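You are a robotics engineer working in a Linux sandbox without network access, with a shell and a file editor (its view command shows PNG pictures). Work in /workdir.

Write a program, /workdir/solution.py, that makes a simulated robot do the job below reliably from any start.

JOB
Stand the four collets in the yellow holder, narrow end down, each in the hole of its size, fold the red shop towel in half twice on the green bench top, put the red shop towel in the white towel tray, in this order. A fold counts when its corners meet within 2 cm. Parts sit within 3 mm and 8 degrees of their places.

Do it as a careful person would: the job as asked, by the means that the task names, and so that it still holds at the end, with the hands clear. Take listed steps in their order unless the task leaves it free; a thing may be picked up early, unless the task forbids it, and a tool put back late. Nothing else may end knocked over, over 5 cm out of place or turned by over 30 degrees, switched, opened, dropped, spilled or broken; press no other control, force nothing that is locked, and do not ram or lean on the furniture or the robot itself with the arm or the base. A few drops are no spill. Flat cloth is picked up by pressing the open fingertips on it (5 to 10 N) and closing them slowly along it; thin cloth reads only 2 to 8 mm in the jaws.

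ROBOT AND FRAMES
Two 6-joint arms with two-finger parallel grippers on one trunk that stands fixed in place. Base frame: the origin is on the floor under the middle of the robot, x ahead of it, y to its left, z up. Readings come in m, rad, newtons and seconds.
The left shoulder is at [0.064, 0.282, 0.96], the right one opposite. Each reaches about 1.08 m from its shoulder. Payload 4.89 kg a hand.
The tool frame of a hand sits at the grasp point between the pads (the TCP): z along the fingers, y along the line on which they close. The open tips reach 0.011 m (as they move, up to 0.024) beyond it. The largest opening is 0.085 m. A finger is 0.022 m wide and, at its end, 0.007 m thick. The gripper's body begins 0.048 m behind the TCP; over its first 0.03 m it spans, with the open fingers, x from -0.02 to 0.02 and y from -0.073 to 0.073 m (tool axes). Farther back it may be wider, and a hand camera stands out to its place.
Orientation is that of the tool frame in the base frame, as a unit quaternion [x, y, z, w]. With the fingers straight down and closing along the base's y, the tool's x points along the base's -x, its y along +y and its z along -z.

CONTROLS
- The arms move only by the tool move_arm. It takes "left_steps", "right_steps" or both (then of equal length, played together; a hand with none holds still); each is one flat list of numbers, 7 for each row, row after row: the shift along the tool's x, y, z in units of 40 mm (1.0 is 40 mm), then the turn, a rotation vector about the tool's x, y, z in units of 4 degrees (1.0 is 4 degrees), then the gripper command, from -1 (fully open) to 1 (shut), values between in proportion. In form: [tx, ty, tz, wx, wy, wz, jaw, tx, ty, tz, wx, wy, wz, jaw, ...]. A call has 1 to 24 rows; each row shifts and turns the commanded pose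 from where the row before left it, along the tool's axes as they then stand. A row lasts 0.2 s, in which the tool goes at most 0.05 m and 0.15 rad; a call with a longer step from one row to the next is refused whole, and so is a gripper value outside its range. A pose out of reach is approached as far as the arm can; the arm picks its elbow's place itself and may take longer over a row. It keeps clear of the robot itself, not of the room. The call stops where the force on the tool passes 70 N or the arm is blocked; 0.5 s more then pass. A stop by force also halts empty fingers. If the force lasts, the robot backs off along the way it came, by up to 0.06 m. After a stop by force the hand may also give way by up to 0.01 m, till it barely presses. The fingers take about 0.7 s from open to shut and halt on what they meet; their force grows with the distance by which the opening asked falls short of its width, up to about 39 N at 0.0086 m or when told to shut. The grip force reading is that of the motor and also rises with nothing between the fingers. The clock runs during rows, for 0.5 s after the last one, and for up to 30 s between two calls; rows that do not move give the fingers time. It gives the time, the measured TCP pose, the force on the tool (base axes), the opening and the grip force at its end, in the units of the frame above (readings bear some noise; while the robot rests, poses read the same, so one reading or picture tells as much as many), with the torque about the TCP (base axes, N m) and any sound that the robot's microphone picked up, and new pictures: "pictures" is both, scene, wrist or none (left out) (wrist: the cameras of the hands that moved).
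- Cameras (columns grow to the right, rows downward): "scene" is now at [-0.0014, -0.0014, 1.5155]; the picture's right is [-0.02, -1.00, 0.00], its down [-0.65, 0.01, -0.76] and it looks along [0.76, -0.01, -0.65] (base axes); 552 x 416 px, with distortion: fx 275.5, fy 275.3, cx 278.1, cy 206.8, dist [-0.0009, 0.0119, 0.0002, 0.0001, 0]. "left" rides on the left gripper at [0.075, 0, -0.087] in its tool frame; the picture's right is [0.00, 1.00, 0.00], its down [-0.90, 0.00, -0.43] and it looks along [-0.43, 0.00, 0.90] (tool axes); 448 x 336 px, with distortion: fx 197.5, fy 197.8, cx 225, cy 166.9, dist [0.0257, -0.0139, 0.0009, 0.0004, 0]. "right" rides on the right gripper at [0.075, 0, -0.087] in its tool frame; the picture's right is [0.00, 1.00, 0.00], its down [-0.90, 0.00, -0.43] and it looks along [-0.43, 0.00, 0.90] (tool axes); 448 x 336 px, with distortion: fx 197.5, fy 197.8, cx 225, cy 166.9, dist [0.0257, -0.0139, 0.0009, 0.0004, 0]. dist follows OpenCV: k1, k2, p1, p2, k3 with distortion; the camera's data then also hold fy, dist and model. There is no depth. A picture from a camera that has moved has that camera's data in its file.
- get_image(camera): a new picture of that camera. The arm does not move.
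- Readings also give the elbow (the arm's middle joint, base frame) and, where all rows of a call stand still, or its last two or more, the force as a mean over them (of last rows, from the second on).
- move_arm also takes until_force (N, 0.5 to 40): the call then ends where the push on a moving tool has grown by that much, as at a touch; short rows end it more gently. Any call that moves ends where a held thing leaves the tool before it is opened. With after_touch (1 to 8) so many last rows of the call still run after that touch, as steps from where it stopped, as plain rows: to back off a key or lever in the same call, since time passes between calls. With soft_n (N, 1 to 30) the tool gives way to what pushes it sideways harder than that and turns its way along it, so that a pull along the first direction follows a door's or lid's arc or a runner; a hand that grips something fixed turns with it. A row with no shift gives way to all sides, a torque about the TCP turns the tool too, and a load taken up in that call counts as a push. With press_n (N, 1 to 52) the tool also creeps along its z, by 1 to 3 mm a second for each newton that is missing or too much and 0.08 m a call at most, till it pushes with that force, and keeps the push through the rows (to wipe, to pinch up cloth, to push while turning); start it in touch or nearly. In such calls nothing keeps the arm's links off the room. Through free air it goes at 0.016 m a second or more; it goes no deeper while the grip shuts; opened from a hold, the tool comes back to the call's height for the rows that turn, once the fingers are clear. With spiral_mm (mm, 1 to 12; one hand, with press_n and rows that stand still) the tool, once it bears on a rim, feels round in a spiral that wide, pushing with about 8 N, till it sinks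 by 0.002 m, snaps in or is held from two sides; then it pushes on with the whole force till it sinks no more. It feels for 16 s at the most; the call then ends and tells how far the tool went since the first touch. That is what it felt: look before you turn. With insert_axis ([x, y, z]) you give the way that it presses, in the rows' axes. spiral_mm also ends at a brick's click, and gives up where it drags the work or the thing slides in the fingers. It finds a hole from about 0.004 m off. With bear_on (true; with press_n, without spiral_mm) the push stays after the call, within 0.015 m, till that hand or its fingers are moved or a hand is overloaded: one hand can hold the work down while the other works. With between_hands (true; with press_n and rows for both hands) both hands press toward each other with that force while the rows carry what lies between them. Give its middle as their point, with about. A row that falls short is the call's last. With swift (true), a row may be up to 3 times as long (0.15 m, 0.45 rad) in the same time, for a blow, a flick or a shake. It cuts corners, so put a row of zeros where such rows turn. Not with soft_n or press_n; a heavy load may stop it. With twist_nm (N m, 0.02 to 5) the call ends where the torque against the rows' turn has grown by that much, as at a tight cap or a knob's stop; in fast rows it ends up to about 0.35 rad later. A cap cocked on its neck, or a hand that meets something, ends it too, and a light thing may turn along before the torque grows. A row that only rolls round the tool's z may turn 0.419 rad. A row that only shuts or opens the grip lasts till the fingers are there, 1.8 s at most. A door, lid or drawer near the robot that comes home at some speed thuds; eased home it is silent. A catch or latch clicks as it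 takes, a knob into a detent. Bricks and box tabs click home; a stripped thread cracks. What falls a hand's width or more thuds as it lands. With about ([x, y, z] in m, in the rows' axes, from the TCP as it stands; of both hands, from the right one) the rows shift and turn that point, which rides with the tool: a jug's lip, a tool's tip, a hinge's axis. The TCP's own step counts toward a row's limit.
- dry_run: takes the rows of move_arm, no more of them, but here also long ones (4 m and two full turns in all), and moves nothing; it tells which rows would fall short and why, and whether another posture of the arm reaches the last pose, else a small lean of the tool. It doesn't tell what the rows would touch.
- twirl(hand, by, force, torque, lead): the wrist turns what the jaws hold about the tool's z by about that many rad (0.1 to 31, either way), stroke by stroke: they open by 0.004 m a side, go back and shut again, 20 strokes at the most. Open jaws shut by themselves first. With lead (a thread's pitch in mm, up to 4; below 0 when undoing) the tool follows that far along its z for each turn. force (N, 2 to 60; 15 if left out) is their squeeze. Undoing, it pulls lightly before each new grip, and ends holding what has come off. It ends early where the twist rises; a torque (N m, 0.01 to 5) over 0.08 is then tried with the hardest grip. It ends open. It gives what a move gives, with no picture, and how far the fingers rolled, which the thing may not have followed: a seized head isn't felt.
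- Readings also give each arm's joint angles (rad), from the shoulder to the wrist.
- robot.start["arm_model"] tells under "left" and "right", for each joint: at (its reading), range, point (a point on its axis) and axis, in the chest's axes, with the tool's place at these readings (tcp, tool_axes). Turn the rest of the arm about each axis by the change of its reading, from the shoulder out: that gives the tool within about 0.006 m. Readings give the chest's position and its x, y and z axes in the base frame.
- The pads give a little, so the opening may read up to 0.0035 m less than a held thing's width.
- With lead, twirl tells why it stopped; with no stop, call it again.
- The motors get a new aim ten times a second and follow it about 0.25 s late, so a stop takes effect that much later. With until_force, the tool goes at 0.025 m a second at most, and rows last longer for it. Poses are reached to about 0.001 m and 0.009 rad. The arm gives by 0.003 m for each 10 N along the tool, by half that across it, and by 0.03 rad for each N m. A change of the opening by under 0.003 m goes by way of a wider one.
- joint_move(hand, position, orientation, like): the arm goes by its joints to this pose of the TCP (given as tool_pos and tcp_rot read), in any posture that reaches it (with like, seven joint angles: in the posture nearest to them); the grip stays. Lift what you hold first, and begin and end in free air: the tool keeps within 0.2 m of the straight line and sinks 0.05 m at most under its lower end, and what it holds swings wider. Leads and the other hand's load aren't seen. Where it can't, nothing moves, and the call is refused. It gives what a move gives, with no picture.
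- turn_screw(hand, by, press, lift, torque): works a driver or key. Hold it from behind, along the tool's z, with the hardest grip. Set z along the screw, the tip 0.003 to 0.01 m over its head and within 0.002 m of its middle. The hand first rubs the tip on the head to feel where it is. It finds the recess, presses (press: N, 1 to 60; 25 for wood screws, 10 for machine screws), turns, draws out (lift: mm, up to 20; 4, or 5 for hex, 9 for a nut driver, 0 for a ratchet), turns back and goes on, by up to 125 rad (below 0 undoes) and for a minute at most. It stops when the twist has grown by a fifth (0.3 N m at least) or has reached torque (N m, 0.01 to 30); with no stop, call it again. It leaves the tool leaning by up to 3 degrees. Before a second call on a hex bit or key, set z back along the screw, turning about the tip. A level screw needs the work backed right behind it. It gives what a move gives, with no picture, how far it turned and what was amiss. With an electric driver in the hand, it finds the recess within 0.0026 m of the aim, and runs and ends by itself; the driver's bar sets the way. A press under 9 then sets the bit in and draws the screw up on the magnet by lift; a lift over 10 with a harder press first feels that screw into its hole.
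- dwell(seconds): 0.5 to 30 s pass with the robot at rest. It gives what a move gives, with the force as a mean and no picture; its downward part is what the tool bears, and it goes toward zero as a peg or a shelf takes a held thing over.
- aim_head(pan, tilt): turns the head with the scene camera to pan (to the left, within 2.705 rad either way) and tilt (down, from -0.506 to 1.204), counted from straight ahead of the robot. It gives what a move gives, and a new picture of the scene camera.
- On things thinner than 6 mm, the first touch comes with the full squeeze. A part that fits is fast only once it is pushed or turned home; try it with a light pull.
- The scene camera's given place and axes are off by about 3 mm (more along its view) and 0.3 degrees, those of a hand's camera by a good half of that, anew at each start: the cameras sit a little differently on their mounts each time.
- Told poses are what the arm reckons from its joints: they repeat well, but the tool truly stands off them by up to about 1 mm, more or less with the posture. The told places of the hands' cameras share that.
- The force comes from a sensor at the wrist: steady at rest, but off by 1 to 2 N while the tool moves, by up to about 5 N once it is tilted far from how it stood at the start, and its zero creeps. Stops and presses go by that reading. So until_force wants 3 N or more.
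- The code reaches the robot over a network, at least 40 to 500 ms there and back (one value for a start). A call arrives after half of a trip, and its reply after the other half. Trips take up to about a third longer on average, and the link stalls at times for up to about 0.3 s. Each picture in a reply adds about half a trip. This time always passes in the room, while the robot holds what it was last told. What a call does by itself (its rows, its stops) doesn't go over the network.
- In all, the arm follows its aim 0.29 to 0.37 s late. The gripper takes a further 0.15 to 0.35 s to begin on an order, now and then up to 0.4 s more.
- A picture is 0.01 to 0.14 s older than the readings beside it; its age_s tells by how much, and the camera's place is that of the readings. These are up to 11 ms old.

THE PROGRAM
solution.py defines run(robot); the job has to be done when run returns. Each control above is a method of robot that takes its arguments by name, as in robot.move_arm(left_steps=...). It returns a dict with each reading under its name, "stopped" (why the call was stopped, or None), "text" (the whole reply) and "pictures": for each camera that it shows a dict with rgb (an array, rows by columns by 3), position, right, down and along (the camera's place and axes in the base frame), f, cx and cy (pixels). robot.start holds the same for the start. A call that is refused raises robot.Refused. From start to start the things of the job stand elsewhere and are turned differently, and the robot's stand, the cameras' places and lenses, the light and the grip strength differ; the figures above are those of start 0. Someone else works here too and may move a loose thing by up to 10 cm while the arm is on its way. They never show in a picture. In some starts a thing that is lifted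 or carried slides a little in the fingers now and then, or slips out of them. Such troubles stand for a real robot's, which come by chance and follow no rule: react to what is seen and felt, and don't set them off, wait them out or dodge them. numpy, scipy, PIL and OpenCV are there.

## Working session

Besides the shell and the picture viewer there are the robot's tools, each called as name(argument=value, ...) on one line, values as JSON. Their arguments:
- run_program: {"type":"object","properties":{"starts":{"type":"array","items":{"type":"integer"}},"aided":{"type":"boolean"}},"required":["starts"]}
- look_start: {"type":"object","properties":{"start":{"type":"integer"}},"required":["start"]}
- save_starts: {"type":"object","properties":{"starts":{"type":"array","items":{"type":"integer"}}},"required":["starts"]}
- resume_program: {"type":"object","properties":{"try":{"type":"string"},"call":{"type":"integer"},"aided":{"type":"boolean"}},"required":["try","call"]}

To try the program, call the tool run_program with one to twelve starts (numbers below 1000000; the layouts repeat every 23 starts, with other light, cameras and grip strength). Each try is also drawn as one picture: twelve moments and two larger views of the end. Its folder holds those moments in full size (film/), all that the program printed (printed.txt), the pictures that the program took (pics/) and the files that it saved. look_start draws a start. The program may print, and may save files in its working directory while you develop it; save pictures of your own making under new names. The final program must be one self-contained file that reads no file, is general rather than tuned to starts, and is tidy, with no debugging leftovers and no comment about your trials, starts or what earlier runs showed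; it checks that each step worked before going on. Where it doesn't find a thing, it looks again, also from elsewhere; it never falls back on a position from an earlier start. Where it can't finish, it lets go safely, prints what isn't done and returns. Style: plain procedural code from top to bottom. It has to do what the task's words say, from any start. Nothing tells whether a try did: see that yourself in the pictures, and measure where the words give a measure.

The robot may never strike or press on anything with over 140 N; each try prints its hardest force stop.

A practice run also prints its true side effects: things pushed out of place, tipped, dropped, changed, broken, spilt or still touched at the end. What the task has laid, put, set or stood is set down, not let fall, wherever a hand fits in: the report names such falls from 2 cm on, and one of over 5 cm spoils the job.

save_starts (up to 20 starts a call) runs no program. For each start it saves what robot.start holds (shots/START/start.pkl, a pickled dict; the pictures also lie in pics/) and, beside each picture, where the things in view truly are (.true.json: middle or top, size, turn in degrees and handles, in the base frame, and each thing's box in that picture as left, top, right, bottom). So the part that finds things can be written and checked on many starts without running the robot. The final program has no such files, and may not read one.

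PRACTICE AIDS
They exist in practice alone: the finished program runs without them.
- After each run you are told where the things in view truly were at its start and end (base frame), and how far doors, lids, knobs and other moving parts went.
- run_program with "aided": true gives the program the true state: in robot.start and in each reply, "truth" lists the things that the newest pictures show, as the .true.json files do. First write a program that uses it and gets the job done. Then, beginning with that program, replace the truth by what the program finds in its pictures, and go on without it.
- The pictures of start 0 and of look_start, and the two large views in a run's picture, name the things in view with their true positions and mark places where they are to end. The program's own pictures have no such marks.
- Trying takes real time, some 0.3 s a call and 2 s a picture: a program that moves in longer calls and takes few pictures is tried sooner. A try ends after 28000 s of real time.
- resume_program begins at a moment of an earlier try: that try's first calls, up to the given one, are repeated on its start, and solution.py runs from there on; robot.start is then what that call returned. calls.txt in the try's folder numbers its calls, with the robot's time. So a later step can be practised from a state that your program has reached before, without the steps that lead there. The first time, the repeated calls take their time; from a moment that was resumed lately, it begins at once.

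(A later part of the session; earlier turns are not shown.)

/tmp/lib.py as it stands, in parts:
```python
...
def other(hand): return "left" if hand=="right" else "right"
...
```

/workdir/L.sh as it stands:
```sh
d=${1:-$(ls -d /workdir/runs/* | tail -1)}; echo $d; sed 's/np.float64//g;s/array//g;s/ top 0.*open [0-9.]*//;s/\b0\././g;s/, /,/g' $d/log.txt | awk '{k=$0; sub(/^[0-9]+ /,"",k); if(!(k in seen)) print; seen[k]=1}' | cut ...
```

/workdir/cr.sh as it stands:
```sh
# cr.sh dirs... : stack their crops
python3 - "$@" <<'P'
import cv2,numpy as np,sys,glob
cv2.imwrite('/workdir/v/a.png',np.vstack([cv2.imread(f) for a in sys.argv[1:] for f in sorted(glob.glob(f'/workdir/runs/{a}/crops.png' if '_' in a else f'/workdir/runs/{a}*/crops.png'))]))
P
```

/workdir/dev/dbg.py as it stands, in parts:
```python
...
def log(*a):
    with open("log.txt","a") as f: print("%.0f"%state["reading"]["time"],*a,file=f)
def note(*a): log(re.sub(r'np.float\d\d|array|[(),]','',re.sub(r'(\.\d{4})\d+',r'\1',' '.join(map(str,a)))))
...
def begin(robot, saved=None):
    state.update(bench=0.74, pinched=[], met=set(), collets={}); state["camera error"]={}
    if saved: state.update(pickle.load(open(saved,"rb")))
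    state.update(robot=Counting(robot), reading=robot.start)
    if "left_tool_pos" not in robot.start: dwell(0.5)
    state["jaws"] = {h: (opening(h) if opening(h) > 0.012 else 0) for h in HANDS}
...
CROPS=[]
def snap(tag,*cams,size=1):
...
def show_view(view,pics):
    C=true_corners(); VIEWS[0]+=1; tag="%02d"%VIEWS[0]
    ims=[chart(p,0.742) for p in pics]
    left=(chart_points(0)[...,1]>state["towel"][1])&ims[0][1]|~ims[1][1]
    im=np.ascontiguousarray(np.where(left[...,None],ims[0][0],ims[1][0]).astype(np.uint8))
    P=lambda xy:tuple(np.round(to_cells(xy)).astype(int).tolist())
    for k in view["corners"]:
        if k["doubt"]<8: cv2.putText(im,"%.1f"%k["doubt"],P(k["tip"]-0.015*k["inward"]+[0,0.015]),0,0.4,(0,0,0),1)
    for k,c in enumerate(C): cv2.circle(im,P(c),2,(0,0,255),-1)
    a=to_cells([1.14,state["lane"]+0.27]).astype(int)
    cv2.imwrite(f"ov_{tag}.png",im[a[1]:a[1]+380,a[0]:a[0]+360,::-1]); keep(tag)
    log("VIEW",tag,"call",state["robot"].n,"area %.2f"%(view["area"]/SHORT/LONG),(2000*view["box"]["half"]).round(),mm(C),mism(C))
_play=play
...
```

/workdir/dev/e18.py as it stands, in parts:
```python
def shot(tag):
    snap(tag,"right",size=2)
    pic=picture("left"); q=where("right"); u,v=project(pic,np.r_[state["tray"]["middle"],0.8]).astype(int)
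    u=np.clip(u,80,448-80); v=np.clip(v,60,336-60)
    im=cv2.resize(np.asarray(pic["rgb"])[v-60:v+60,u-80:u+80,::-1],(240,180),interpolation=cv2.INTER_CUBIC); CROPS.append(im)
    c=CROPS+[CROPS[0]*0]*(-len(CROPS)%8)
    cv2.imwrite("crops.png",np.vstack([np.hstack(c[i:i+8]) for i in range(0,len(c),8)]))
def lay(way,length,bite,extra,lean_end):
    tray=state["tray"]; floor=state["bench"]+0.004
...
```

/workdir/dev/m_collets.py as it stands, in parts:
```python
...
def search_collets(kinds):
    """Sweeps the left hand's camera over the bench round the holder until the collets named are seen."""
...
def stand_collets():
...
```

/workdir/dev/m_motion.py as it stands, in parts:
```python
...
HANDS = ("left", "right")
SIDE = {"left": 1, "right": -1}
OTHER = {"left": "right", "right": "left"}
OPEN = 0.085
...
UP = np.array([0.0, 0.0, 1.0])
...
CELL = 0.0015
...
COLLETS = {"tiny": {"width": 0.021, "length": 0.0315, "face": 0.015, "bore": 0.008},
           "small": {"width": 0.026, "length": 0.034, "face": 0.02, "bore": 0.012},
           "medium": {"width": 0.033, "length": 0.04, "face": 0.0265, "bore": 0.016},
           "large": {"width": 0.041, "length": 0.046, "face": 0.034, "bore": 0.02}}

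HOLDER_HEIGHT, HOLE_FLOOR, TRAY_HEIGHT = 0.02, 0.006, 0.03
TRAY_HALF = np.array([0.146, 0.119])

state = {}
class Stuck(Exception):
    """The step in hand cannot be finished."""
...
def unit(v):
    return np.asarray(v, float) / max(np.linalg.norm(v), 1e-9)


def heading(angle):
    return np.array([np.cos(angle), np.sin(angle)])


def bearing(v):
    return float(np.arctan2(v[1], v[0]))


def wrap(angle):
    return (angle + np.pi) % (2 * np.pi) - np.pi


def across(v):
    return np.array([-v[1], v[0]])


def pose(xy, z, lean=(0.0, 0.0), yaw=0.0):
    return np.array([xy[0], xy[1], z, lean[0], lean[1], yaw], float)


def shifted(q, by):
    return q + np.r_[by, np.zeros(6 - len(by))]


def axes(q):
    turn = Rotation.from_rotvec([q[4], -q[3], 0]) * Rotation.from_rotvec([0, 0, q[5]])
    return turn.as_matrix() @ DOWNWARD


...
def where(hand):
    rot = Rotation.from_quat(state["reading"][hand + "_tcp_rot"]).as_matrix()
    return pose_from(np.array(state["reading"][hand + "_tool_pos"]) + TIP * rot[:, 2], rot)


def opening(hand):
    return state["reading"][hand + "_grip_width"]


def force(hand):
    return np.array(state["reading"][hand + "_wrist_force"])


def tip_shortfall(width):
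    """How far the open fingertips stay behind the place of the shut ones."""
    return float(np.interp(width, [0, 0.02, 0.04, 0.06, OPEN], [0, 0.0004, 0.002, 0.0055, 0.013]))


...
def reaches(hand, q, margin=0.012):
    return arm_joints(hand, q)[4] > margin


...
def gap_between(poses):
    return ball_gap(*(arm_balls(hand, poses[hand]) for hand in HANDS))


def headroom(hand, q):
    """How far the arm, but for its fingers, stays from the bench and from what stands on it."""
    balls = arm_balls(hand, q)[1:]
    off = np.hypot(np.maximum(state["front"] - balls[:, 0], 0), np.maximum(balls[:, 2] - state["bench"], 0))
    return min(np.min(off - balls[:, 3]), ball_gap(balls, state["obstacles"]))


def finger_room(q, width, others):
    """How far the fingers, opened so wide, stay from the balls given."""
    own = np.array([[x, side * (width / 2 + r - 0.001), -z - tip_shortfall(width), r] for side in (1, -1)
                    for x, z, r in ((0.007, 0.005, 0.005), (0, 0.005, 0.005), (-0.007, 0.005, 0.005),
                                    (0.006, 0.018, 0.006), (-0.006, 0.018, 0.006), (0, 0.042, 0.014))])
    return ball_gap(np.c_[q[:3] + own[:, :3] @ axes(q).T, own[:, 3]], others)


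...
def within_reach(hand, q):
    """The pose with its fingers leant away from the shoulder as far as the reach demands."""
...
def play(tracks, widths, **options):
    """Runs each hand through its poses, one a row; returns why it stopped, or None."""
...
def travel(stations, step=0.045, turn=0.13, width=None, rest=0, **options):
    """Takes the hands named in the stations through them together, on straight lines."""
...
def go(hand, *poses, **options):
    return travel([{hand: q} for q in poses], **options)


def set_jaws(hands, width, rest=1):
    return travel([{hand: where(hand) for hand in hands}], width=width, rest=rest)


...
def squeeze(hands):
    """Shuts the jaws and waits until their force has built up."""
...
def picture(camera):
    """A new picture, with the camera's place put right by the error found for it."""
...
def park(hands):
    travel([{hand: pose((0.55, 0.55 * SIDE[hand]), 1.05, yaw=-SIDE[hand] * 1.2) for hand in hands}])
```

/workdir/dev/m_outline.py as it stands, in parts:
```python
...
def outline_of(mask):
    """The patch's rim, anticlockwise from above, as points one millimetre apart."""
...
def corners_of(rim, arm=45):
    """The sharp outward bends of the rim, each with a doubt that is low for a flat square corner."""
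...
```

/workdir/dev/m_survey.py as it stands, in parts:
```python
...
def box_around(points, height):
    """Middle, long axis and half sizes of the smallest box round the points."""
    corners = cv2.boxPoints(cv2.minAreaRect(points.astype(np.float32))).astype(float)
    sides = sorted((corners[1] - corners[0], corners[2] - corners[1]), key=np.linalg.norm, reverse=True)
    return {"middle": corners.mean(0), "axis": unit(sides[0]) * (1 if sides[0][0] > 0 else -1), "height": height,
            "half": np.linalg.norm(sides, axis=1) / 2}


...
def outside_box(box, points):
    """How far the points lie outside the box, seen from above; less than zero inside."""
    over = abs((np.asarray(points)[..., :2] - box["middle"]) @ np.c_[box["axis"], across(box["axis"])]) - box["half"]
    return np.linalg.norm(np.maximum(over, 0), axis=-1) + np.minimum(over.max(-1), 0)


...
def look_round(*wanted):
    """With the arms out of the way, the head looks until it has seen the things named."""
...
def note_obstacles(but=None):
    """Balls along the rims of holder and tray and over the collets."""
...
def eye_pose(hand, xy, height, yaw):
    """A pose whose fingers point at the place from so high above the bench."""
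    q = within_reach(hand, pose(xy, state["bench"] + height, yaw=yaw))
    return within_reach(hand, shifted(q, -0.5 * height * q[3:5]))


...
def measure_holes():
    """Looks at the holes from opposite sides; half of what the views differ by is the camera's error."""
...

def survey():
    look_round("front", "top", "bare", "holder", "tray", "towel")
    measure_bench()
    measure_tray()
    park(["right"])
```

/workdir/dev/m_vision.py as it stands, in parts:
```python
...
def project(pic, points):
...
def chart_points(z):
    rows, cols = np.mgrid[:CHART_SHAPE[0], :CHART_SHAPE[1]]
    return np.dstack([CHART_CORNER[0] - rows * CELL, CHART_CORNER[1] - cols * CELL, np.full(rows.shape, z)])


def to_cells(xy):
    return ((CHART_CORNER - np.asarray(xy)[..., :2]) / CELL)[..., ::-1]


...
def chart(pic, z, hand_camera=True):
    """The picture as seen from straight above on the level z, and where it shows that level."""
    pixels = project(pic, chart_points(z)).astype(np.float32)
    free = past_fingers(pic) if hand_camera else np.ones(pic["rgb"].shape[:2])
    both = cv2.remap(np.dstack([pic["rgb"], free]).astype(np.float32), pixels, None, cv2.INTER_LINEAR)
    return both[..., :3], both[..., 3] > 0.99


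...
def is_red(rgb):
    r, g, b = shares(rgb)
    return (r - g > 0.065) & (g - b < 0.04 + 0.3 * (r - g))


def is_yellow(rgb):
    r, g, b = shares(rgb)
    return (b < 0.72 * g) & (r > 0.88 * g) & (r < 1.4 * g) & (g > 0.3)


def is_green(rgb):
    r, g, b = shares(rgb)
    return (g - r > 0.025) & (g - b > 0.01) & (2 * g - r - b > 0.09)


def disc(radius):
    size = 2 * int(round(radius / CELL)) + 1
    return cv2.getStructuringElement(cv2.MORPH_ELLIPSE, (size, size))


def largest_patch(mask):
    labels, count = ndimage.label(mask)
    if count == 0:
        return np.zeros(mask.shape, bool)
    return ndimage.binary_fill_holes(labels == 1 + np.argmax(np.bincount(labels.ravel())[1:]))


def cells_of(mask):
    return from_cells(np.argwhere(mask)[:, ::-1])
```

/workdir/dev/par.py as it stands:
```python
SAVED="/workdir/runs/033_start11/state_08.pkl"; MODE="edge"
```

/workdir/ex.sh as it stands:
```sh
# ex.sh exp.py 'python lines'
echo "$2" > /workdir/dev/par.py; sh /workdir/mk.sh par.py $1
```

View /workdir/v/a.png

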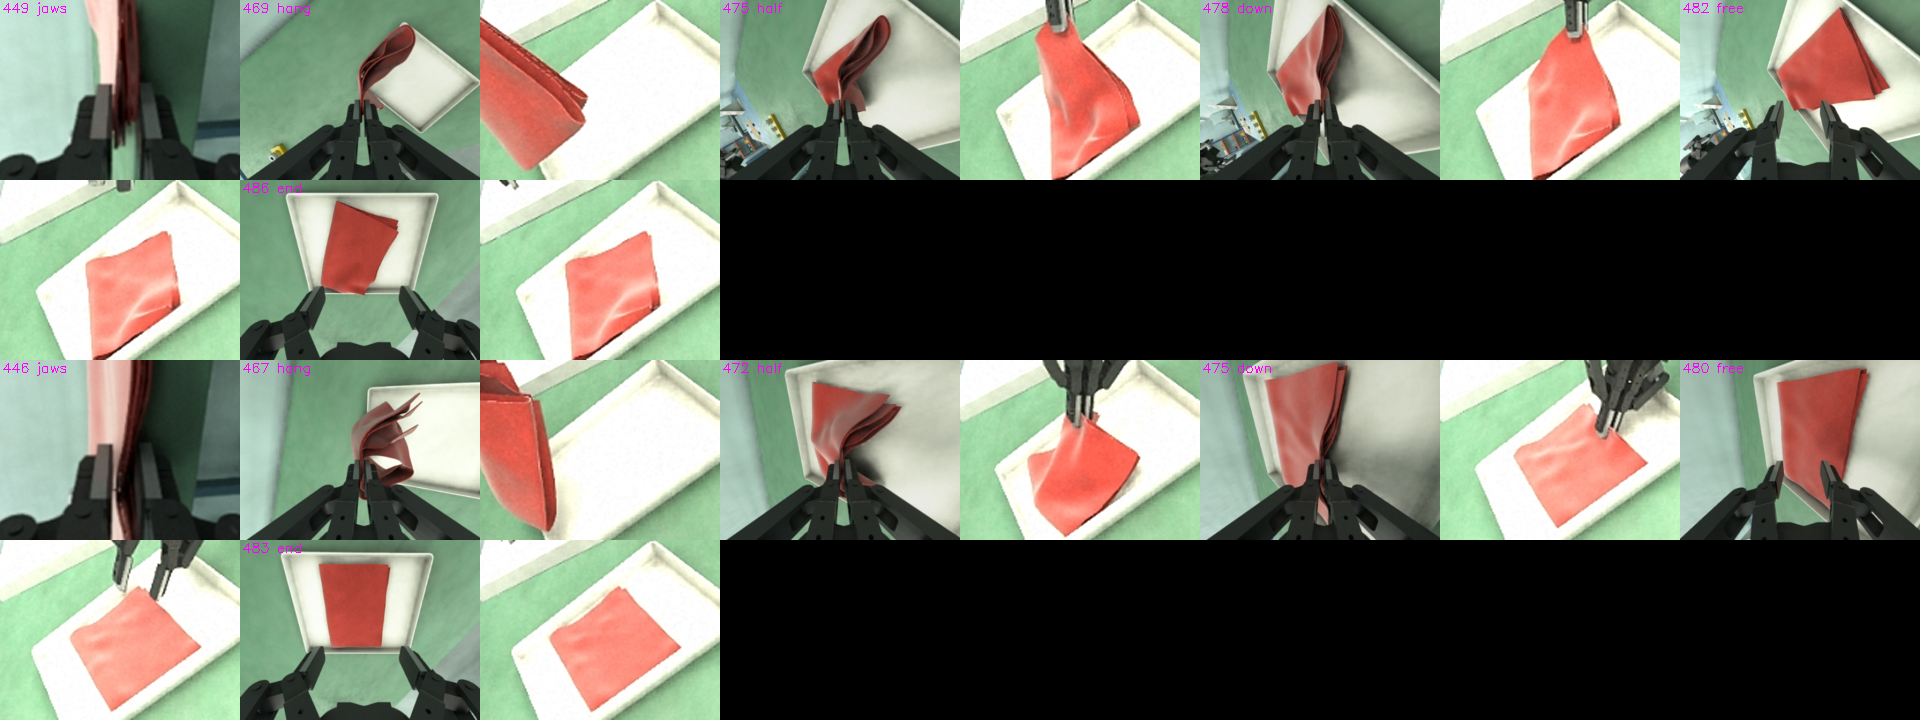

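```bash
cd /workdir; cp dev/m_cloth.py dev/old_cloth2.py; grep -n "def lattice" -A6 dev/m_parts.py; cat > dev/m_cloth.py <<'E'


# ---------------------------------------------------------------- seeing the towel

def red_cells(pic):
    colours, seen = chart(pic, state["bench"] + 0.002 * (1 + state["folds"]))
    return is_red(cv2.GaussianBlur(colours, (0, 0), 0.8)) & seen & ~is_yellow(colours), seen


def towel_pictures():
    """Two pictures from above and from opposite sides: in the lane by both hands, beside it by one."""
    x, y = state["towel"]
    if abs(y - state["lane"]) < 0.15:
        travel([{hand: within_reach(hand, pose((np.clip(x, 0.7, 0.8), y + 0.1 * SIDE[hand]), state["bench"] + 0.3,
                                               (0, -0.15 * SIDE[hand]), -SIDE[hand] * np.pi / 2))
                 for hand in HANDS}], width=OPEN, rest=1)
        return [picture(hand) for hand in HANDS]
    hand, pics = "left" if y > state["lane"] else "right", []
    park([OTHER[hand]])
    for yaw in (np.pi / 2, -np.pi / 2):
        go(hand, eye_pose(hand, (x, y), 0.26, yaw), width=OPEN, rest=1)
        pics.append(picture(hand))
    return pics


def view_towel():
    """The towel's outline, box and corners; what stands off the bench shows as the difference of two pictures."""
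    for again in (False, True):
        if again:
            look_round("towel")
        pics = towel_pictures()
        (a, sees_a), (b, sees_b) = map(red_cells, pics)
        mask = largest_patch((a | ~sees_a) & (b | ~sees_b) & (a | b))
        if mask.sum() * CELL ** 2 > 0.008 and np.linalg.norm(cells_of(mask).mean(0) - state["towel"]) < 0.15:
            break
    else:
        raise Stuck("cannot see the towel")
    raised = cells_of((a ^ b) & sees_a & sees_b)
    rim = outline_of(mask)
    corners = corners_of(rim)
    for corner in corners:
        spill = np.sum(np.linalg.norm(raised - corner["tip"], axis=1) < 0.04) * CELL ** 2 / 0.08
        corner["doubt"] += max(spill - 0.002, 0) / 0.002
    state["towel"] = cells_of(mask).mean(0)
    view = {"mask": mask, "rim": rim, "corners": corners, "box": box_around(rim, 0)}
    show_view(view, pics)
    return view


def still_there(view, hands):
    """Whether the cameras of these hands show no bare bench where the towel was seen."""
    inner = cv2.erode(view["mask"].astype(np.uint8), disc(0.015)) > 0
    charts = [chart(picture(hand), state["bench"]) for hand in hands]
    note(" bare", [int(np.sum(is_green(colours) & seen & inner)) for colours, seen in charts])
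    return all(np.sum(is_green(colours) & seen & inner) * CELL ** 2 < 0.0006 for colours, seen in charts)


def corner_close_up(pic, tip, inward, within):
    """The tip of the towel's corner near the place given; that place itself where the corner does not show well."""
    red = red_cells(pic)[0] & (np.linalg.norm(chart_points(0)[..., :2] - tip, axis=2) < within + 0.06)
    corners = corners_of(outline_of(largest_patch(red)), 35) if largest_patch(red).sum() > 400 else []
    near = [corner for corner in corners
            if np.linalg.norm(corner["tip"] - tip) < within and corner["inward"] @ inward > 0.85 and corner["doubt"] < 7]
    note(" tip", tip, [(corner["tip"], round(corner["doubt"], 1)) for corner in near])
    return min(near, key=lambda corner: corner["doubt"])["tip"] if near else tip


def short_hem(view):
    """The left and right corner of a straight short hem that faces the robot more than not, or None."""
    hems = []
    for a, b in itertools.permutations(view["corners"], 2):
        run = (b["index"] - a["index"]) % len(view["rim"]) * 0.001
        line = a["tip"] - b["tip"]
        if (abs(np.linalg.norm(line) - SHORT) < 0.017 and run < SHORT + 0.02 and unit(line)[1] > 0.4
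                and a["doubt"] + b["doubt"] < 9):
            hems.append((a, b))
    return min(hems, key=lambda hem: hem[0]["doubt"] + hem[1]["doubt"], default=None)


def is_folded(view, folds):
    """Whether the outline is the full rectangle of a towel folded so often with its corners together."""
    over = 2 * view["box"]["half"] - SIZES[folds]
    filled = view["mask"].sum() * CELL ** 2 / np.prod(2 * view["box"]["half"])
    note(" folded?", folds, over, filled)
    return -0.012 < over[0] < 0.02 and -0.012 < over[1] < 0.016 and filled > 0.88


# ---------------------------------------------------------------- spreading and sliding the towel

def holds_cloth(hand):
    return 0.0006 < opening(hand) < 0.02 and state["jaws"][hand] == 0


def lift_hands(hands, height):
    travel([{hand: within_reach(hand, shifted(where(hand), height * UP)) for hand in hands}], step=0.02)


def pinch_pose(hand, corner):
    """Cost and pose of the easiest way to set both open fingertips on the corner, one behind the other."""
    spot, best = corner["tip"] + (0.013 + PLEAT / 2) * corner["inward"], (np.inf, None)
    deeper = np.clip((state["front"] + 0.03 - spot[0]) / max(corner["inward"][0], 0.1), 0, 0.06)
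    spot = spot + deeper * corner["inward"]
    if spot[0] < state["front"] + 0.025 or outside_box(state["holder"], spot) < 0.02 or abs(outside_box(state["tray"], spot)) < 0.025:
        return best
    for flip, twist, lean in itertools.product((1, -1), (0, 0.25, -0.25, 0.5, -0.5), np.arange(-0.5, 0.51, 0.125)):
        yaw = wrap(bearing(corner["inward"]) + flip * np.pi / 2 + twist)
        cost = 2 * abs(twist) + abs(lean) + 8 * lean ** 2 + 40 * deeper + 0.05 * abs(yaw + SIDE[hand] * 1.2)
        q = pose(spot, state["bench"] + 0.011 * abs(np.sin(lean)) - tip_shortfall(PLEAT), lean * heading(yaw), yaw)
        if (cost < best[0] and abs(yaw) < 2.6 and reaches(hand, shifted(q, 0.05 * UP), 0.02)
                and headroom(hand, q) > 0.01 and finger_room(q, PLEAT, state["obstacles"]) > 0.006):
            best = (cost, q)
    return best


def pinch(view, hand, q):
    """Presses the open fingertips on the cloth, closes them slowly along it and lifts; tells whether the hold is firm."""
    go(hand, within_reach(hand, shifted(q, 0.12 * UP)), shifted(q, 0.08 * UP), width=PLEAT, rest=1)
    if not still_there(view, [hand]):
        return False
    go(hand, shifted(q, 0.035 * UP), step=0.02)
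    go(hand, shifted(q, -0.008 * UP), step=0.0035, until_force=4)
    here = where(hand)
    if here[2] > q[2] + 0.018:
        return False
    widths = [PLEAT] * 4 + list(np.linspace(PLEAT, 0.008, 9)[1:]) + [0.008] * 3 + [0] * 4
    play({hand: [here] * len(widths)}, {hand: widths}, press_n=7, insert_axis=(axes(here).T @ -UP).tolist())
    squeeze([hand])
    note("pinch", hand, q, here[2], opening(hand), state["reading"][hand + "_grip_force"])
    lift_hands([hand], 0.07)
    note(" lifted", opening(hand), state["reading"][hand + "_grip_force"])
    return holds_cloth(hand) and (opening(hand) > 0.0018 or len(state["pinched"]) % 4 == 0)


def drag_over_edge(hand):
    """Lets the towel hang from the hand in front of the bench and draws it over the edge, which opens it."""
    front, length = state["front"], np.hypot(SHORT, LONG) - 0.045
    yaw = np.pi / 2 * np.sign(where(hand)[5])

    def at(x, height):
        return within_reach(hand, pose((x, state["lane"]), state["bench"] + height, yaw=yaw))

    end = max(x for x in np.arange(0.8, front + 0.06 + length, 0.005)
              if reaches(hand, at(x, 0.015)) and np.linalg.norm(at(x, 0.015)[3:5]) < 0.8)
    rest = front + 0.06 + length - end
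    for poses, step in (([at(np.clip(state["towel"][0], 0.72, 0.85), 0.28), at(front + 0.06, length + 0.02)], 0.035),
                        ([at(front - 0.08, length), at(front - 0.08, 0.2), at(front - 0.07, 0.04)], 0.035),
                        ([at(x, 0.03) for x in np.linspace(front + 0.1, end, 4)], 0.025),
                        ([at(end - 0.01, 0.03 + 1.5 * rest), at(end, 0.015)], 0.025)):
        if holds_cloth(hand):
            go(hand, *poses, step=step)
    state.update(towel=np.array([0.82, state["lane"]]), dragged=True)


def draw_out(view):
    """Takes the towel by its likeliest corner and draws it out; after a drag that is mostly the one that trailed."""
    choices = []
    for corner, hand in itertools.product(view["corners"], HANDS):
        cost, q = pinch_pose(hand, corner)
        tried = sum(np.linalg.norm(corner["tip"] - tip) < 0.02 for tip in state["pinched"][-3:])
        trailed = state["dragged"] and corner["tip"][0] < view["rim"][:, 0].min() + 0.01
        choices.append((cost + corner["doubt"] + 2 * tried - 3 * trailed, hand, q, corner["tip"]))
    cost, hand, q, tip = min(choices, key=lambda choice: choice[0], default=[np.inf] * 4)
    if cost == np.inf:
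        raise Stuck("cannot get hold of the towel")
    state["pinched"].append(tip)
    park([OTHER[hand]])
    if pinch(view, hand, q):
        drag_over_edge(hand)
    elif holds_cloth(hand):
        go(hand, shifted(q, 0.015 * UP), step=0.005, until_force=4)
    set_jaws([hand], PLEAT)
    lift_hands([hand], 0.08)


def slide(view, spots, pivot, goal, turn):
    """With fingertips on two spots, brings the towel's pivot to the goal and turns it about that; tells whether it did."""
    def track(yaw, tilt):
        stations = []
        for part in np.linspace(0, 1, 6):
            spin = np.c_[heading(part * turn), across(heading(part * turn))]
            left, right = (pivot + part * (goal - pivot) + spin @ (spot - pivot) for spot in spots)
            stations.append({hand: within_reach(hand, pose(xy, state["bench"], -SIDE[hand] * tilt * unit(left - right),
                                                           bearing(left - right) - np.pi / 2 - SIDE[hand] * yaw))
                             for hand, xy in zip(HANDS, (left, right))})
        return stations

    def room(stations):
        return min(min(0.025, gap_between(poses), *(headroom(hand, q) + 0.015 for hand, q in poses.items()))
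                   for poses in stations)

    stations = max((track(yaw, tilt) for tilt in (0, 0.15, 0.3) for yaw in (0, np.pi / 2)), key=room)
    travel([{hand: shifted(q, 0.08 * UP) for hand, q in stations[0].items()}], width=0.02, rest=1)
    if view is not None and not still_there(view, HANDS):
        return False
    travel([{hand: shifted(q, 0.02 * UP) for hand, q in stations[0].items()}], step=0.02)
    for hand, q in stations[0].items():
        go(hand, shifted(q, -0.01 * UP), step=0.0025, until_force=3)
    rise = {hand: where(hand)[2] - state["bench"] for hand in HANDS}
    travel([{hand: shifted(q, rise[hand] * UP) for hand, q in poses.items()} for poses in stations[:1] * 2 + stations],
           step=0.012, turn=0.08, press_n=5)
    note("slide", goal - pivot, turn, room(stations), list(rise.values()))
    lift_hands(HANDS, 0.04)
    return True


def slide_hem(view, left, right, x, inset=0.035):
    """Brings the towel's near edge, given by its ends, square across the lane at x."""
    along, inset = unit(left - right), min(inset, np.linalg.norm(left - right) / 2 - 0.05)
    spots = [end - side * inset * along - 0.05 * across(along) for end, side in ((left, 1), (right, -1))]
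    return slide(view, spots, (left + right) / 2, np.array([x, state["lane"]]), wrap(np.pi / 2 - bearing(along)))


def line_up_spread(view):
    """Gives the ends of a short hem that lies flat and square near the bench's edge, or makes one move towards that."""
    hem = short_hem(view)
    if hem is not None:
        left, right = (corner["tip"] for corner in hem)
        if abs(left[0] - right[0]) > 0.03 or np.linalg.norm((left + right) / 2 - [state["front"] + 0.04, state["lane"]]) > 0.03:
            slide_hem(view, left, right, state["front"] + 0.035, 0.05)
            return None
        if all(corner["doubt"] < 4.5 for corner in hem):
            return left, right
    draw_out(view)
    return None


def line_up_folded(view, way):
    """Gives the near ends of the folded towel once it lies lengthwise in the lane, or turns it that way towards it."""
    middle, axis, half = (view["box"][key] for key in ("middle", "axis", "half"))
    goal, turn = np.array([state["front"] + 0.04 + half[0], state["lane"]]), -bearing(axis)
    if abs(turn) < 0.12 and np.linalg.norm(middle - goal) < 0.025:
        return [middle - (half[0] - 0.002) * axis + side * (half[1] - 0.002) * across(axis) for side in (1, -1)]
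    if abs(turn) > 1.1:
        turn = 0.8 * way
    slide(view, [middle + side * 0.75 * half[1] * heading(np.pi / 2 - turn / 2) for side in (1, -1)], middle, goal, turn)
    return None


# ---------------------------------------------------------------- taking the towel at the bench's edge

def jut_out(view, ends):
    """Slides the towel's near edge over the bench's; gives where its ends then are, or None."""
    x, half = state["front"] - OVERHANG, np.linalg.norm(ends[0] - ends[1]) / 2
    if not slide_hem(view, *ends, x):
        return None
    travel([{hand: pose((x + 0.06, state["lane"] + SIDE[hand] * np.clip(half, 0.1, 0.13)), state["bench"] + 0.06)
             for hand in HANDS}], rest=1)
    snap("jut", "left", size=0)
    return {hand: corner_close_up(picture(hand), np.array([x, state["lane"] + SIDE[hand] * half]), unit([1, -SIDE[hand]]), 0.018)
            for hand in HANDS}


def edge_pose(hand, y, splay):
    """The flattest pose in which the hand meets the bench's front edge, with its wrist swung outward by the splay."""
    for lean in np.arange(1.45, 0.9, -0.02):
        q = pose((state["front"] - EDGE_GAP, y), state["bench"] + 0.001, lean * heading(-SIDE[hand] * splay),
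                 -SIDE[hand] * (np.pi / 2 + splay))
        if reaches(hand, shifted(q, [-0.03, 0, -0.01]), 0.005):
            break
    return q


def grip_overhang(poses, tips):
    """Lifts the jutting cloth with the lower finger and shuts the upper one on it; after a miss it is slid back."""
    def lower_pad_at(x, z, width=0.055):
        return {hand: shifted(q, [x, 0, z] + axes(q) @ [0, np.sign(axes(q)[2, 1]) * width / 2, tip_shortfall(width)])
                for hand, q in poses.items()}

    travel([lower_pad_at(-0.035, 0.06), lower_pad_at(-0.04, -0.033)], width=0.055)
    travel([lower_pad_at(0.001, -0.033)], step=0.015)
    travel([lower_pad_at(0.001, -0.02), lower_pad_at(-0.005, -0.011), lower_pad_at(-0.009, 0)], step=0.005)
    slot = 0.01 + 0.002 * state["folds"]
    widths = list(np.linspace(0.055, slot, 7)) + [slot] * 3
    play({hand: [lower_pad_at(-0.009, 0, width)[hand] for width in widths[:-1]] for hand in poses},
         {hand: widths[1:] for hand in poses})
    travel([lower_pad_at(0, -0.002, slot)], step=0.004)
    snap("jaws", *poses)
    squeeze(poses)
    note("gripped", [(where(hand)[:4], opening(hand)) for hand in poses])
    if all(map(holds_cloth, poses)):
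        return True
    set_jaws(poses, 0.03, rest=2)
    travel([lower_pad_at(-0.04, -0.012, 0.03), lower_pad_at(-0.04, 0.08)], step=0.02)
    slide_hem(None, tips["left"], tips["right"], state["front"] + 0.035)
    return False


def carry(stations, step):
    """Takes the hands that hold the towel through the stations; tells whether they all still hold it."""
    for _ in range(2):
        if not all(map(holds_cloth, stations[0])) or not travel(stations, step=step, rest=1):
            break
    return all(map(holds_cloth, stations[0]))


def release(hands, way):
    """Opens the jaws with one finger standing still and the other moving the way given, then lifts the hands."""
    widths = list(np.linspace(0, 0.045, 8)[1:]) + [0.045] * 3
    play({hand: [shifted(where(hand), np.r_[way * width / 2, 3 * width ** 2]) for width in [0, 0] + widths[:-2]]
          for hand in hands}, {hand: [max(width, 0.009) for width in widths] for hand in hands})
    lift_hands(hands, 0.05)


def after_slip():
    """Frees the hands; one that still holds the towel first draws it onto the bench."""
    for hand in HANDS:
        if not holds_cloth(hand):
            go(hand, shifted(where(hand), [-0.02, 0, 0.06]), width=OPEN)
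            park([hand])
    for hand in filter(holds_cloth, HANDS):
        lift_hands([hand], 0.06)
        drag_over_edge(hand)
        set_jaws([hand], PLEAT)
        lift_hands([hand], 0.08)
    look_round("towel")
    state["folds"] = 0


# ---------------------------------------------------------------- steps 2 and 3: folding and stowing

def fold(tips):
    """Takes the two jutting corners and lays them on the opposite two.

    The open towel is first hung in front of the bench and drawn flat over its edge, and is folded back towards
    the robot. The halved one, whose layers are to stay together, stays on the bench and is folded away from it.
    """
    for splay in np.arange(0, 0.4, 0.04):
        poses = {hand: edge_pose(hand, tips[hand][1] - SIDE[hand] * INSET, splay) for hand in HANDS}
        if gap_between(poses) > 0.06:
            break
    if not grip_overhang(poses, tips):
        return
    front, span = state["front"], where("left")[1] - where("right")[1] - 0.002
    half = SIZES[state["folds"]][0] / 2
    way = 1 if state["folds"] else -1
    origin, ahead = np.array([front + (0.07 + half if way > 0 else 0.035), state["lane"]]), heading(0)
    bites = {hand: front - EDGE_GAP - tips[hand][0] + BEND[state["folds"]] for hand in HANDS}

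    def at(x, height, lean=0.0, bite=0):
        return {hand: within_reach(hand, pose(origin + (x - way * bite * bites[hand]) * ahead + SIDE[hand] * span / 2 * across(ahead),
                                              state["bench"] + height, lean * ahead - SIDE[hand] * splay * across(ahead),
                                              bearing(ahead) - SIDE[hand] * (np.pi / 2 + splay * lean / 2))) for hand in HANDS}

    def arc(degrees, lean=0.0):
        x, height = (half - 0.028) * heading(np.radians(degrees))
        return at(-way * (half + x), height, -way * lean)

    edge = front - origin[0]
    if way < 0:
        held = (carry([at(edge - 0.03, 0.1, 1.1), at(edge - 0.06, LONG - 0.02, 0.2), at(edge - 0.09, LONG - 0.07)], 0.035)
                and carry([at(edge - 0.07, 0.04)], 0.035)
                and carry([at(edge + half, 0.03), at(edge + LONG - 0.012, 0.08)], 0.025)
                and carry([arc(degrees) for degrees in (50, 70, 90, 105)], 0.02))
    else:
        held = carry([at(edge - 0.02, 0.04, 1.0), at(edge - 0.015, 0.085, 0.5), arc(70, -0.2), arc(90), arc(105)], 0.015)
    if held:
        left, right = (corner_close_up(picture(hand), origin + [0, SIDE[hand] * (span / 2 + INSET)], unit([-way, -SIDE[hand]]), 0.05)
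                       for hand in HANDS)
        snap("target", *HANDS, size=2)
        origin, ahead = (left + right) / 2, across(unit(right - left))
        held = carry([arc(135, 0.2), arc(155, 0.2), at(0, 0.03, -way * 0.1, 1.4)], 0.015) and carry([at(0, 0.006 + 0.003 * state["folds"], 0, 1)], 0.01)
    if not held:
        after_slip()
        return
    note(" forces", force("left"), force("right"), bites)
    snap("down", *HANDS)
    release(HANDS, way * ahead)
    snap("free", *HANDS)
    state.update(folds=state["folds"] + 1, towel=origin - way * half / 2 * ahead, dragged=False)


def stow(tips):
    """Takes the jutting end of the folded towel and lays the towel into the tray, its other end first."""
    park(["left"])
    if not grip_overhang({"right": edge_pose("right", (tips["left"][1] + tips["right"][1]) / 2, 0)}, tips):
        return
    tray, floor, start = state["tray"], state["bench"] + TRAY_FLOOR, where("right")
    half, bite = LONG / 4, OVERHANG - EDGE_GAP
    free = 2 * half - bite

    def at(x, height, lean):
        return {"right": within_reach("right", pose(tray["middle"] + x * tray["axis"], floor + height, lean * tray["axis"],
                                                    bearing(tray["axis"]) + np.pi / 2))}

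    held = (carry([{"right": pose(start[:2] + [x, 0], floor + height, (lean, 0), np.pi / 2)}
                   for x, height, lean in ((0.015, 0.05, 1.1), (0.07, 0.13, 0.8), (0.13, free + 0.05, CARRY_LEAN))], 0.015)
            and carry([at(half, free + 0.06, CARRY_LEAN)], 0.02))
    if held:
        follow_tray()
        shot("hang")
        held = (carry([at(half + 0.015, free + 0.05, CARRY_LEAN)], 0.02)
                and carry([at(half + 0.015, free + 0.012, CARRY_LEAN), at(half - 0.025, free - 0.01, CARRY_LEAN), at(half - 0.6 * free, 0.5 * free, 0.6)], 0.01))
        shot("half")
        held = held and carry([at(bite + 0.012 - half, 0.035, 0.4), at(bite + 0.006 - half, 0.009, 0.1)], 0.008)
    if not held:
        after_slip()
        return
    shot("down")
    release(["right"], -tray["axis"])
    shot("free")
    state["towel"] = tray["middle"]


def fold_and_stow_towel():
    """Looks at the towel before each move, so that whatever went wrong is taken up again from where it stands."""
    for _ in range(60):
        view = view_towel()
        if state["folds"] and not is_folded(view, state["folds"]):
            state["folds"] = 0
        outside = outside_box(state["tray"], view["rim"])
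        if state["folds"] == 2 and outside.max() < 0:
            return
        if np.median(outside) < 0.02:
            state["folds"] = 0
        ends = line_up_folded(view, 1 if state["folds"] == 1 else -1) if state["folds"] else line_up_spread(view)
        tips = jut_out(view, ends) if ends is not None else None
        if tips is not None:
            (stow if state["folds"] == 2 else fold)(tips)
    raise Stuck("the towel does not stay folded")
E
python3 - <<'E'
s=open('/workdir/dev/m_motion.py').read()
s=s.replace('''HOLDER_HEIGHT, HOLE_FLOOR, TRAY_HEIGHT = 0.02, 0.006, 0.03
TRAY_HALF = np.array([0.146, 0.119])
''','''HOLDER_HEIGHT, HOLE_FLOOR = 0.02, 0.006
TRAY_HEIGHT, TRAY_FLOOR, TRAY_HALF = 0.03, 0.004, np.array([0.146, 0.119])

SHORT, LONG = 0.293, 0.402
SIZES = [(LONG, SHORT), (SHORT, LONG / 2), (LONG / 2, SHORT / 2)]
PLEAT = 0.04
OVERHANG, EDGE_GAP, INSET = 0.026, 0.006, 0.014
BEND = (0.007, 0.008)
CARRY_LEAN = 0.6
''')
open('/workdir/dev/m_motion.py','w').write(s)
s=open('/workdir/dev/m_survey.py').read()
s=s.replace('''def survey():''','''def follow_tray():
    """With the right hand above it, puts the tray's box where both cameras show bench all round and none inside."""
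    tray = state["tray"]
    way = unit(tray["middle"] - [0.75, state["lane"] + 0.1])
    go("left", within_reach("left", pose(tray["middle"] - 0.33 * way, state["bench"] + 0.25, 0.6 * way, bearing(way))),
       width=OPEN, rest=1)
    charts = [chart(picture(hand), state["bench"] + TRAY_HEIGHT) for hand in HANDS]
    green = np.any([is_green(colours) & seen for colours, seen in charts], 0).astype(np.float32)
    far = np.linalg.norm(chart_points(0)[..., :2] - tray["middle"], axis=2) > 0.13
    around = tray["middle"] - np.moveaxis(np.mgrid[-140:141, -140:141], 0, -1) * CELL
    fits = []
    for turn in np.radians(np.arange(-30, 31, 3)):
        axis = heading(bearing(tray["axis"]) + turn)
        off = outside_box({**tray, "axis": axis}, around)
        score = cv2.filter2D(green, -1, ((off > 0) & (off < 0.015)) - 3.0 * (off < 0))
        score[far] = -np.inf
        fits.append((score.max(), cells_of(score == score.max())[0], axis))
    _, middle, axis = max(fits, key=lambda fit: fit[0])
    note("follow", middle - tray["middle"], bearing(axis) - bearing(tray["axis"]), _)
    if np.linalg.norm(middle - tray["middle"]) > 0.012 or axis @ tray["axis"] < 0.99:
        tray.update(middle=middle, axis=axis)
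        note_obstacles()


def survey():''')
open('/workdir/dev/m_survey.py','w').write(s)
s=open('/workdir/dev/dbg.py').read()
s=s.replace('pinched=[], met','pinched=[], folds=0, dragged=False, met').replace('view["area"]/SHORT','view["mask"].sum()*CELL**2/SHORT')
s=s.replace('a=to_cells([1.14,state["lane"]+0.27])','a=to_cells([1.14,(state["lane"] if abs(state["lane"]-state["towel"][1])<0.15 else state["towel"][1])+0.27])')
s+='''def shot(tag):
    snap(tag,"right",size=2)
    pic=picture("left"); q=where("right"); u,v=project(pic,(np.r_[state["tray"]["middle"],0.74]+q[:3])/2).astype(int)
    u=np.clip(u,100,448-100); v=np.clip(v,75,336-75)
    im=cv2.resize(np.asarray(pic["rgb"])[v-75:v+75,u-100:u+100,::-1][::-1,::-1],(240,180),interpolation=cv2.INTER_CUBIC); CROPS.append(im)
    c=CROPS+[CROPS[0]*0]*(-len(CROPS)%8)
    cv2.imwrite("crops.png",np.vstack([np.hstack(c[i:i+8]) for i in range(0,len(c),8)]))
'''
open('/workdir/dev/dbg.py','w').write(s)
E
cat > dev/e19.py <<'E'
def run(robot):
    begin(robot)
    try:
        survey(); note("lane",state["lane"],state["front"],state["bench"])
        if COLLETS_TOO: stand_collets()
        else: measure_holes(); search_collets(COLLETS)
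        note_obstacles()
        fold_and_stow_towel(); log("DONE")
    except Stuck as e: log("STUCK",e)
E
sh ex.sh e19.py 'COLLETS_TOO=False'
```

```text
5:def lattice(half, step):
6-    marks = np.arange(-half, half + step / 2, step)
7-    return np.array([[x, y, 0] for x in marks for y in marks])
8-
9-
10-def rim_steps(pic, image, centres, radius):
11-    """For each centre, how much brighter the image is just outside a level circle than inside, all round."""
```

run_program(starts=[9,20,11,4], aided=true)

```text
start 9: the program ran to its end; ended at 462 s after 442 calls; force stops 0; side effects: none; picture: runs/036_start9/film.png
truly, at the start (base frame, m): large collet middle [0.827, 0.424, 0.763], turned 132.0 degrees; medium collet middle [0.733, 0.582, 0.76], turned -113.0 degrees; small collet middle [0.661, 0.385, 0.757], turned 69.0 degrees; tiny collet middle [0.981, 0.372, 0.756], turned 125.0 degrees; red shop towel middle [0.878, 0.044, 0.757], its own corners [[0.86, -0.007, 0.741], [0.94, -0.068, 0.753], [0.976, 0.08, 0.741], [0.827, 0.178, 0.741]], 33% lying open; green bench top top [0.97, 0.05, 0.74], turned -90.0 degrees; white towel tray top [0.851, -0.362, 0.744], turned -84.0 degrees
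truly, at the end (base frame, m): red shop towel middle [0.793, -0.002, 0.742], its own corners [[0.821, -0.175, 0.743], [0.618, 0.036, 0.742], [0.625, 0.037, 0.741], [0.829, -0.171, 0.745]], 51% lying open; green bench top top [0.97, 0.05, 0.74], turned -90.0 degrees; white towel tray middle [0.851, -0.362, 0.755], turned -84.0 degrees

start 20: the program ran to its end; ended at 599 s after 452 calls; force stops 0; side effects: none; picture: runs/036_start20/film.png
truly, at the start (base frame, m): large collet middle [0.794, 0.436, 0.763], turned 134.0 degrees; medium collet middle [0.756, 0.316, 0.76], turned 79.0 degrees; small collet middle [0.894, 0.323, 0.757], turned -140.0 degrees; tiny collet middle [0.693, 0.493, 0.756], turned -129.0 degrees; red shop towel middle [0.88, 0.026, 0.756], its own corners [[0.865, -0.017, 0.741], [0.968, -0.067, 0.776], [0.996, 0.022, 0.741], [0.806, 0.141, 0.741]], 31% lying open; green bench top top [0.97, -0.05, 0.74], turned -90.0 degrees; white towel tray top [0.909, -0.337, 0.744], turned -113.0 degrees
truly, at the end (base frame, m): medium collet middle [0.756, 0.316, 0.76], turned 79.0 degrees; red shop towel middle [0.795, 0.018, 0.742], its own corners [[0.828, -0.153, 0.749], [0.62, 0.049, 0.741], [0.625, 0.055, 0.741], [0.833, -0.152, 0.741]], 51% lying open; green bench top top [0.97, -0.05, 0.74], turned -90.0 degrees; white towel tray middle [0.909, -0.337, 0.755], turned -113.0 degrees

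start 11: the program ran to its end; ended at 723 s after 401 calls; force stops 0; side effects: none; picture: runs/036_start11/film.png
truly, at the start (base frame, m): large collet middle [0.909, 0.33, 0.763], turned 59.0 degrees; medium collet middle [0.836, 0.376, 0.76], turned 121.0 degrees; small collet middle [0.801, 0.317, 0.757], turned 170.0 degrees; tiny collet middle [0.668, 0.4, 0.756], turned -8.0 degrees; red shop towel middle [0.848, -0.044, 0.757], its own corners [[0.829, -0.102, 0.741], [0.929, -0.153, 0.776], [0.929, -0.051, 0.741], [0.777, 0.004, 0.744]], 29% lying open; green bench top top [0.97, -0.05, 0.74], turned -90.0 degrees; white towel tray top [0.918, -0.455, 0.744], turned -66.0 degrees
truly, at the end (base frame, m): large collet middle [0.909, 0.33, 0.763], turned 59.0 degrees; red shop towel middle [0.924, -0.005, 0.744], its own corners [[0.87, -0.216, 0.741], [0.678, 0.002, 0.741], [0.898, 0.062, 0.741], [1.054, -0.041, 0.768]], 74% lying open; green bench top top [0.97, -0.05, 0.74], turned -90.0 degrees; white towel tray middle [0.918, -0.455, 0.755], turned -66.0 degrees

start 4: the program ran to its end; ended at 459 s after 439 calls; force stops 0; side effects: none; picture: runs/036_start4/film.png
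truly, at the start (base frame, m): large collet middle [0.953, 0.338, 0.763], turned 123.0 degrees; medium collet middle [0.664, 0.223, 0.76], turned 87.0 degrees; small collet middle [0.686, 0.345, 0.757], turned -26.0 degrees; tiny collet middle [0.783, 0.457, 0.756], turned -26.0 degrees; red shop towel middle [0.886, 0.016, 0.758], its own corners [[0.871, -0.033, 0.741], [1.0, -0.047, 0.776], [0.964, 0.003, 0.741], [0.779, 0.109, 0.741]], 29% lying open; green bench top top [0.97, -0.05, 0.74], turned -90.0 degrees; white towel tray top [0.869, -0.45, 0.744], turned -85.0 degrees
truly, at the end (base frame, m): medium collet middle [0.664, 0.223, 0.76], turned 87.0 degrees; red shop towel middle [0.799, -0.011, 0.742], its own corners [[0.832, -0.185, 0.741], [0.623, 0.019, 0.742], [0.626, 0.023, 0.741], [0.84, -0.183, 0.741]], 52% lying open; green bench top top [0.97, -0.05, 0.74], turned -90.0 degrees; white towel tray middle [0.869, -0.45, 0.755], turned -85.0 degrees
```

```bash
cd /workdir; for s in 9 11; do sh L.sh runs/036_start$s 125 | grep -v "T fold\|holes\|touch" | head -34 | tail -31 | sed 's/call [0-9]* area//'; done; sh cr.sh 036_start9; python3 - <<'E'
import glob,cv2,numpy as np
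f=sorted(glob.glob('/workdir/runs/036_start9/pics/*.png')); print(len(f),f[-3:])
cv2.imwrite('/workdir/v/a.png',np.hstack([cv2.imread(x) for x in f[-4:]]))
E
```

```text
50 VIEW 01  .32 [226. 217.] 860,-7,1 940,-68,13 976,80,1 827,178,1 d 188 153 101 178 145 271
60  bare [1]
71 pinch left [.826 .154 .739 .    .    .531] .7408 .0024 27.5
72  lifted .0024 27.9
101 VIEW 02  .79 [385. 292.] 803,-207,1 672,56,1 962,84,1 1016,-20,3 d 283 291 294 117 332 352
106  bare [12 0]
117 slide [-.094  .075] -.4492 .025 [.0009 .0010]
122 VIEW 03  .91 [413. 291.] 646,-145,1 640,146,1 947,100,1 971,-76,17 d 333 310 291 178 388 399
126  bare [0 3]
136 slide [-.061 -.   ] -.0132 .025 [.0013 .0010]
138    T jut 592,-144,-16 586,145,-16 936,119,1 912,-81,17 d 328 351 289 202 433 398
138  tip [.584 .143] [[.586 .144] .8]
138  tip [ .584 -.143] [[ .591 -.144] 1.2]
153    T jaws 585,-143,5 582,144,6 936,119,1 912,-81,17 d 333 355 287 202 438 400
162 gripped [[.605 .131 .744 1.363] .002 [ .604 -.131  .745  1.362] .002]
177  tip [.645 .144] [[.647 .146] .9]
177  tip [ .645 -.144] [[ .645 -.138] 2.7]
177    T target 801,-142,188 801,143,189 645,148,1 649,-140,13 d 232 244 285 288 379 366
183  forces [ .5 -.2  8.6] [1.5 .2 7.2] {'left': .0243 'right': .0199}
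183    T down 665,-138,31 673,147,32 645,148,1 649,-140,12 d 25 42 285 288 288 289
188    T free 635,-140,4 640,152,2 645,148,1 644,-142,6 d 9 6 292 290 288 294
191 VIEW 04  .52 [296. 210.] 635,-140,4 640,152,2 645,148,1 644,-142,6 d 9 6 292 290 288 294
191  folded? 1 [.003 .009] .9741
193  bare [65 27]
204 slide [ .056 -.002] .8 .025 [.0017 .0018]
207 VIEW 05  .51 [297. 209.] 821,-175,3 618,36,2 625,37,1 829,-171,5 d 9 7 293 291 289 296
207  folded? 1 [.004 .008] .9702
210  bare [1548 226]
212 VIEW 06  .51 [297. 209.] 821,-175,3 618,36,2 625,37,1 829,-171,5 d 9 7 293 291 289 296
212  folded? 1 [.004 .008] .9679
214  bare [1574 191]
49 VIEW 01  .27 [258. 175.] 829,-102,1 929,-153,36 929,-51,1 777,4,4 d 118 108 118 162 112 221
55  bare [600]
62 VIEW 02  .27 [258. 174.] 829,-102,1 929,-153,36 929,-51,1 777,4,4 d 118 108 118 162 112 221
68  bare [0]
81 pinch right [.773 .03  .738 .    .    1.237] .7409 .0 24.7
82   !! stopped in row 3 right hand: the held thing left the tool; the commanded  [.055] [[.774 .029 .757 .001 .006 1.235]] g
82  lifted .0 24.9
89 VIEW 03  .27 [258. 175.] 829,-102,1 929,-153,36 929,-51,1 764,8,10 d 128 108 118 175 112 232
107 pinch right [.774 .035 .738 .    .    1.085] .7408 .0036 26.3
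109  lifted .0036 26.6
132 VIEW 04  .76 [366. 291.] 870,-216,1 678,2,1 898,62,1 1054,-41,28 d 255 228 290 189 279 379
137  bare [159 599]
142 VIEW 05  .76 [366. 290.] 870,-216,1 678,2,1 898,62,1 1054,-41,28 d 255 228 290 189 279 379
148  bare [176 686]
153 VIEW 06  .76 [366. 290.] 870,-216,1 678,2,1 898,62,1 1054,-41,28 d 255 228 290 189 279 379
158  bare [276 585]
163 VIEW 07  .76 [366. 290.] 870,-216,1 678,2,1 898,62,1 1054,-41,28 d 255 228 290 189 279 379
168  bare [194 526]
174 VIEW 08  .76 [366. 290.] 870,-216,1 678,2,1 898,62,1 1054,-41,28 d 255 228 290 189 279 379
179  bare [301 611]
184 VIEW 09  .76 [366. 290.] 870,-216,1 678,2,1 898,62,1 1054,-41,28 d 255 228 290 189 279 379
189  bare [158 489]
194 VIEW 10  .76 [366. 290.] 870,-216,1 678,2,1 898,62,1 1054,-41,28 d 255 228 290 189 279 379
200  bare [212 637]
205 VIEW 11  .76 [366. 291.] 870,-216,1 678,2,1 898,62,1 1054,-41,28 d 255 228 290 189 279 379
210  bare [119 671]
216 VIEW 12  .76 [366. 290.] 870,-216,1 678,2,1 898,62,1 1054,-41,28 d 255 228 290 189 279 379
221  bare [136 587]
226 VIEW 13  .76 [366. 290.] 870,-216,1 678,2,1 898,62,1 1054,-41,28 d 255 228 290 189 279 379
231  bare [156 588]
236 VIEW 14  .76 [366. 291.] 870,-216,1 678,2,1 898,62,1 1054,-41,28 d 255 228 290 189 279 379
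263 ['/workdir/runs/036_start9/pics/479_right.png', '/workdir/runs/036_start9/pics/481_left.png', '/workdir/runs/036_start9/pics/482_right.png']
```

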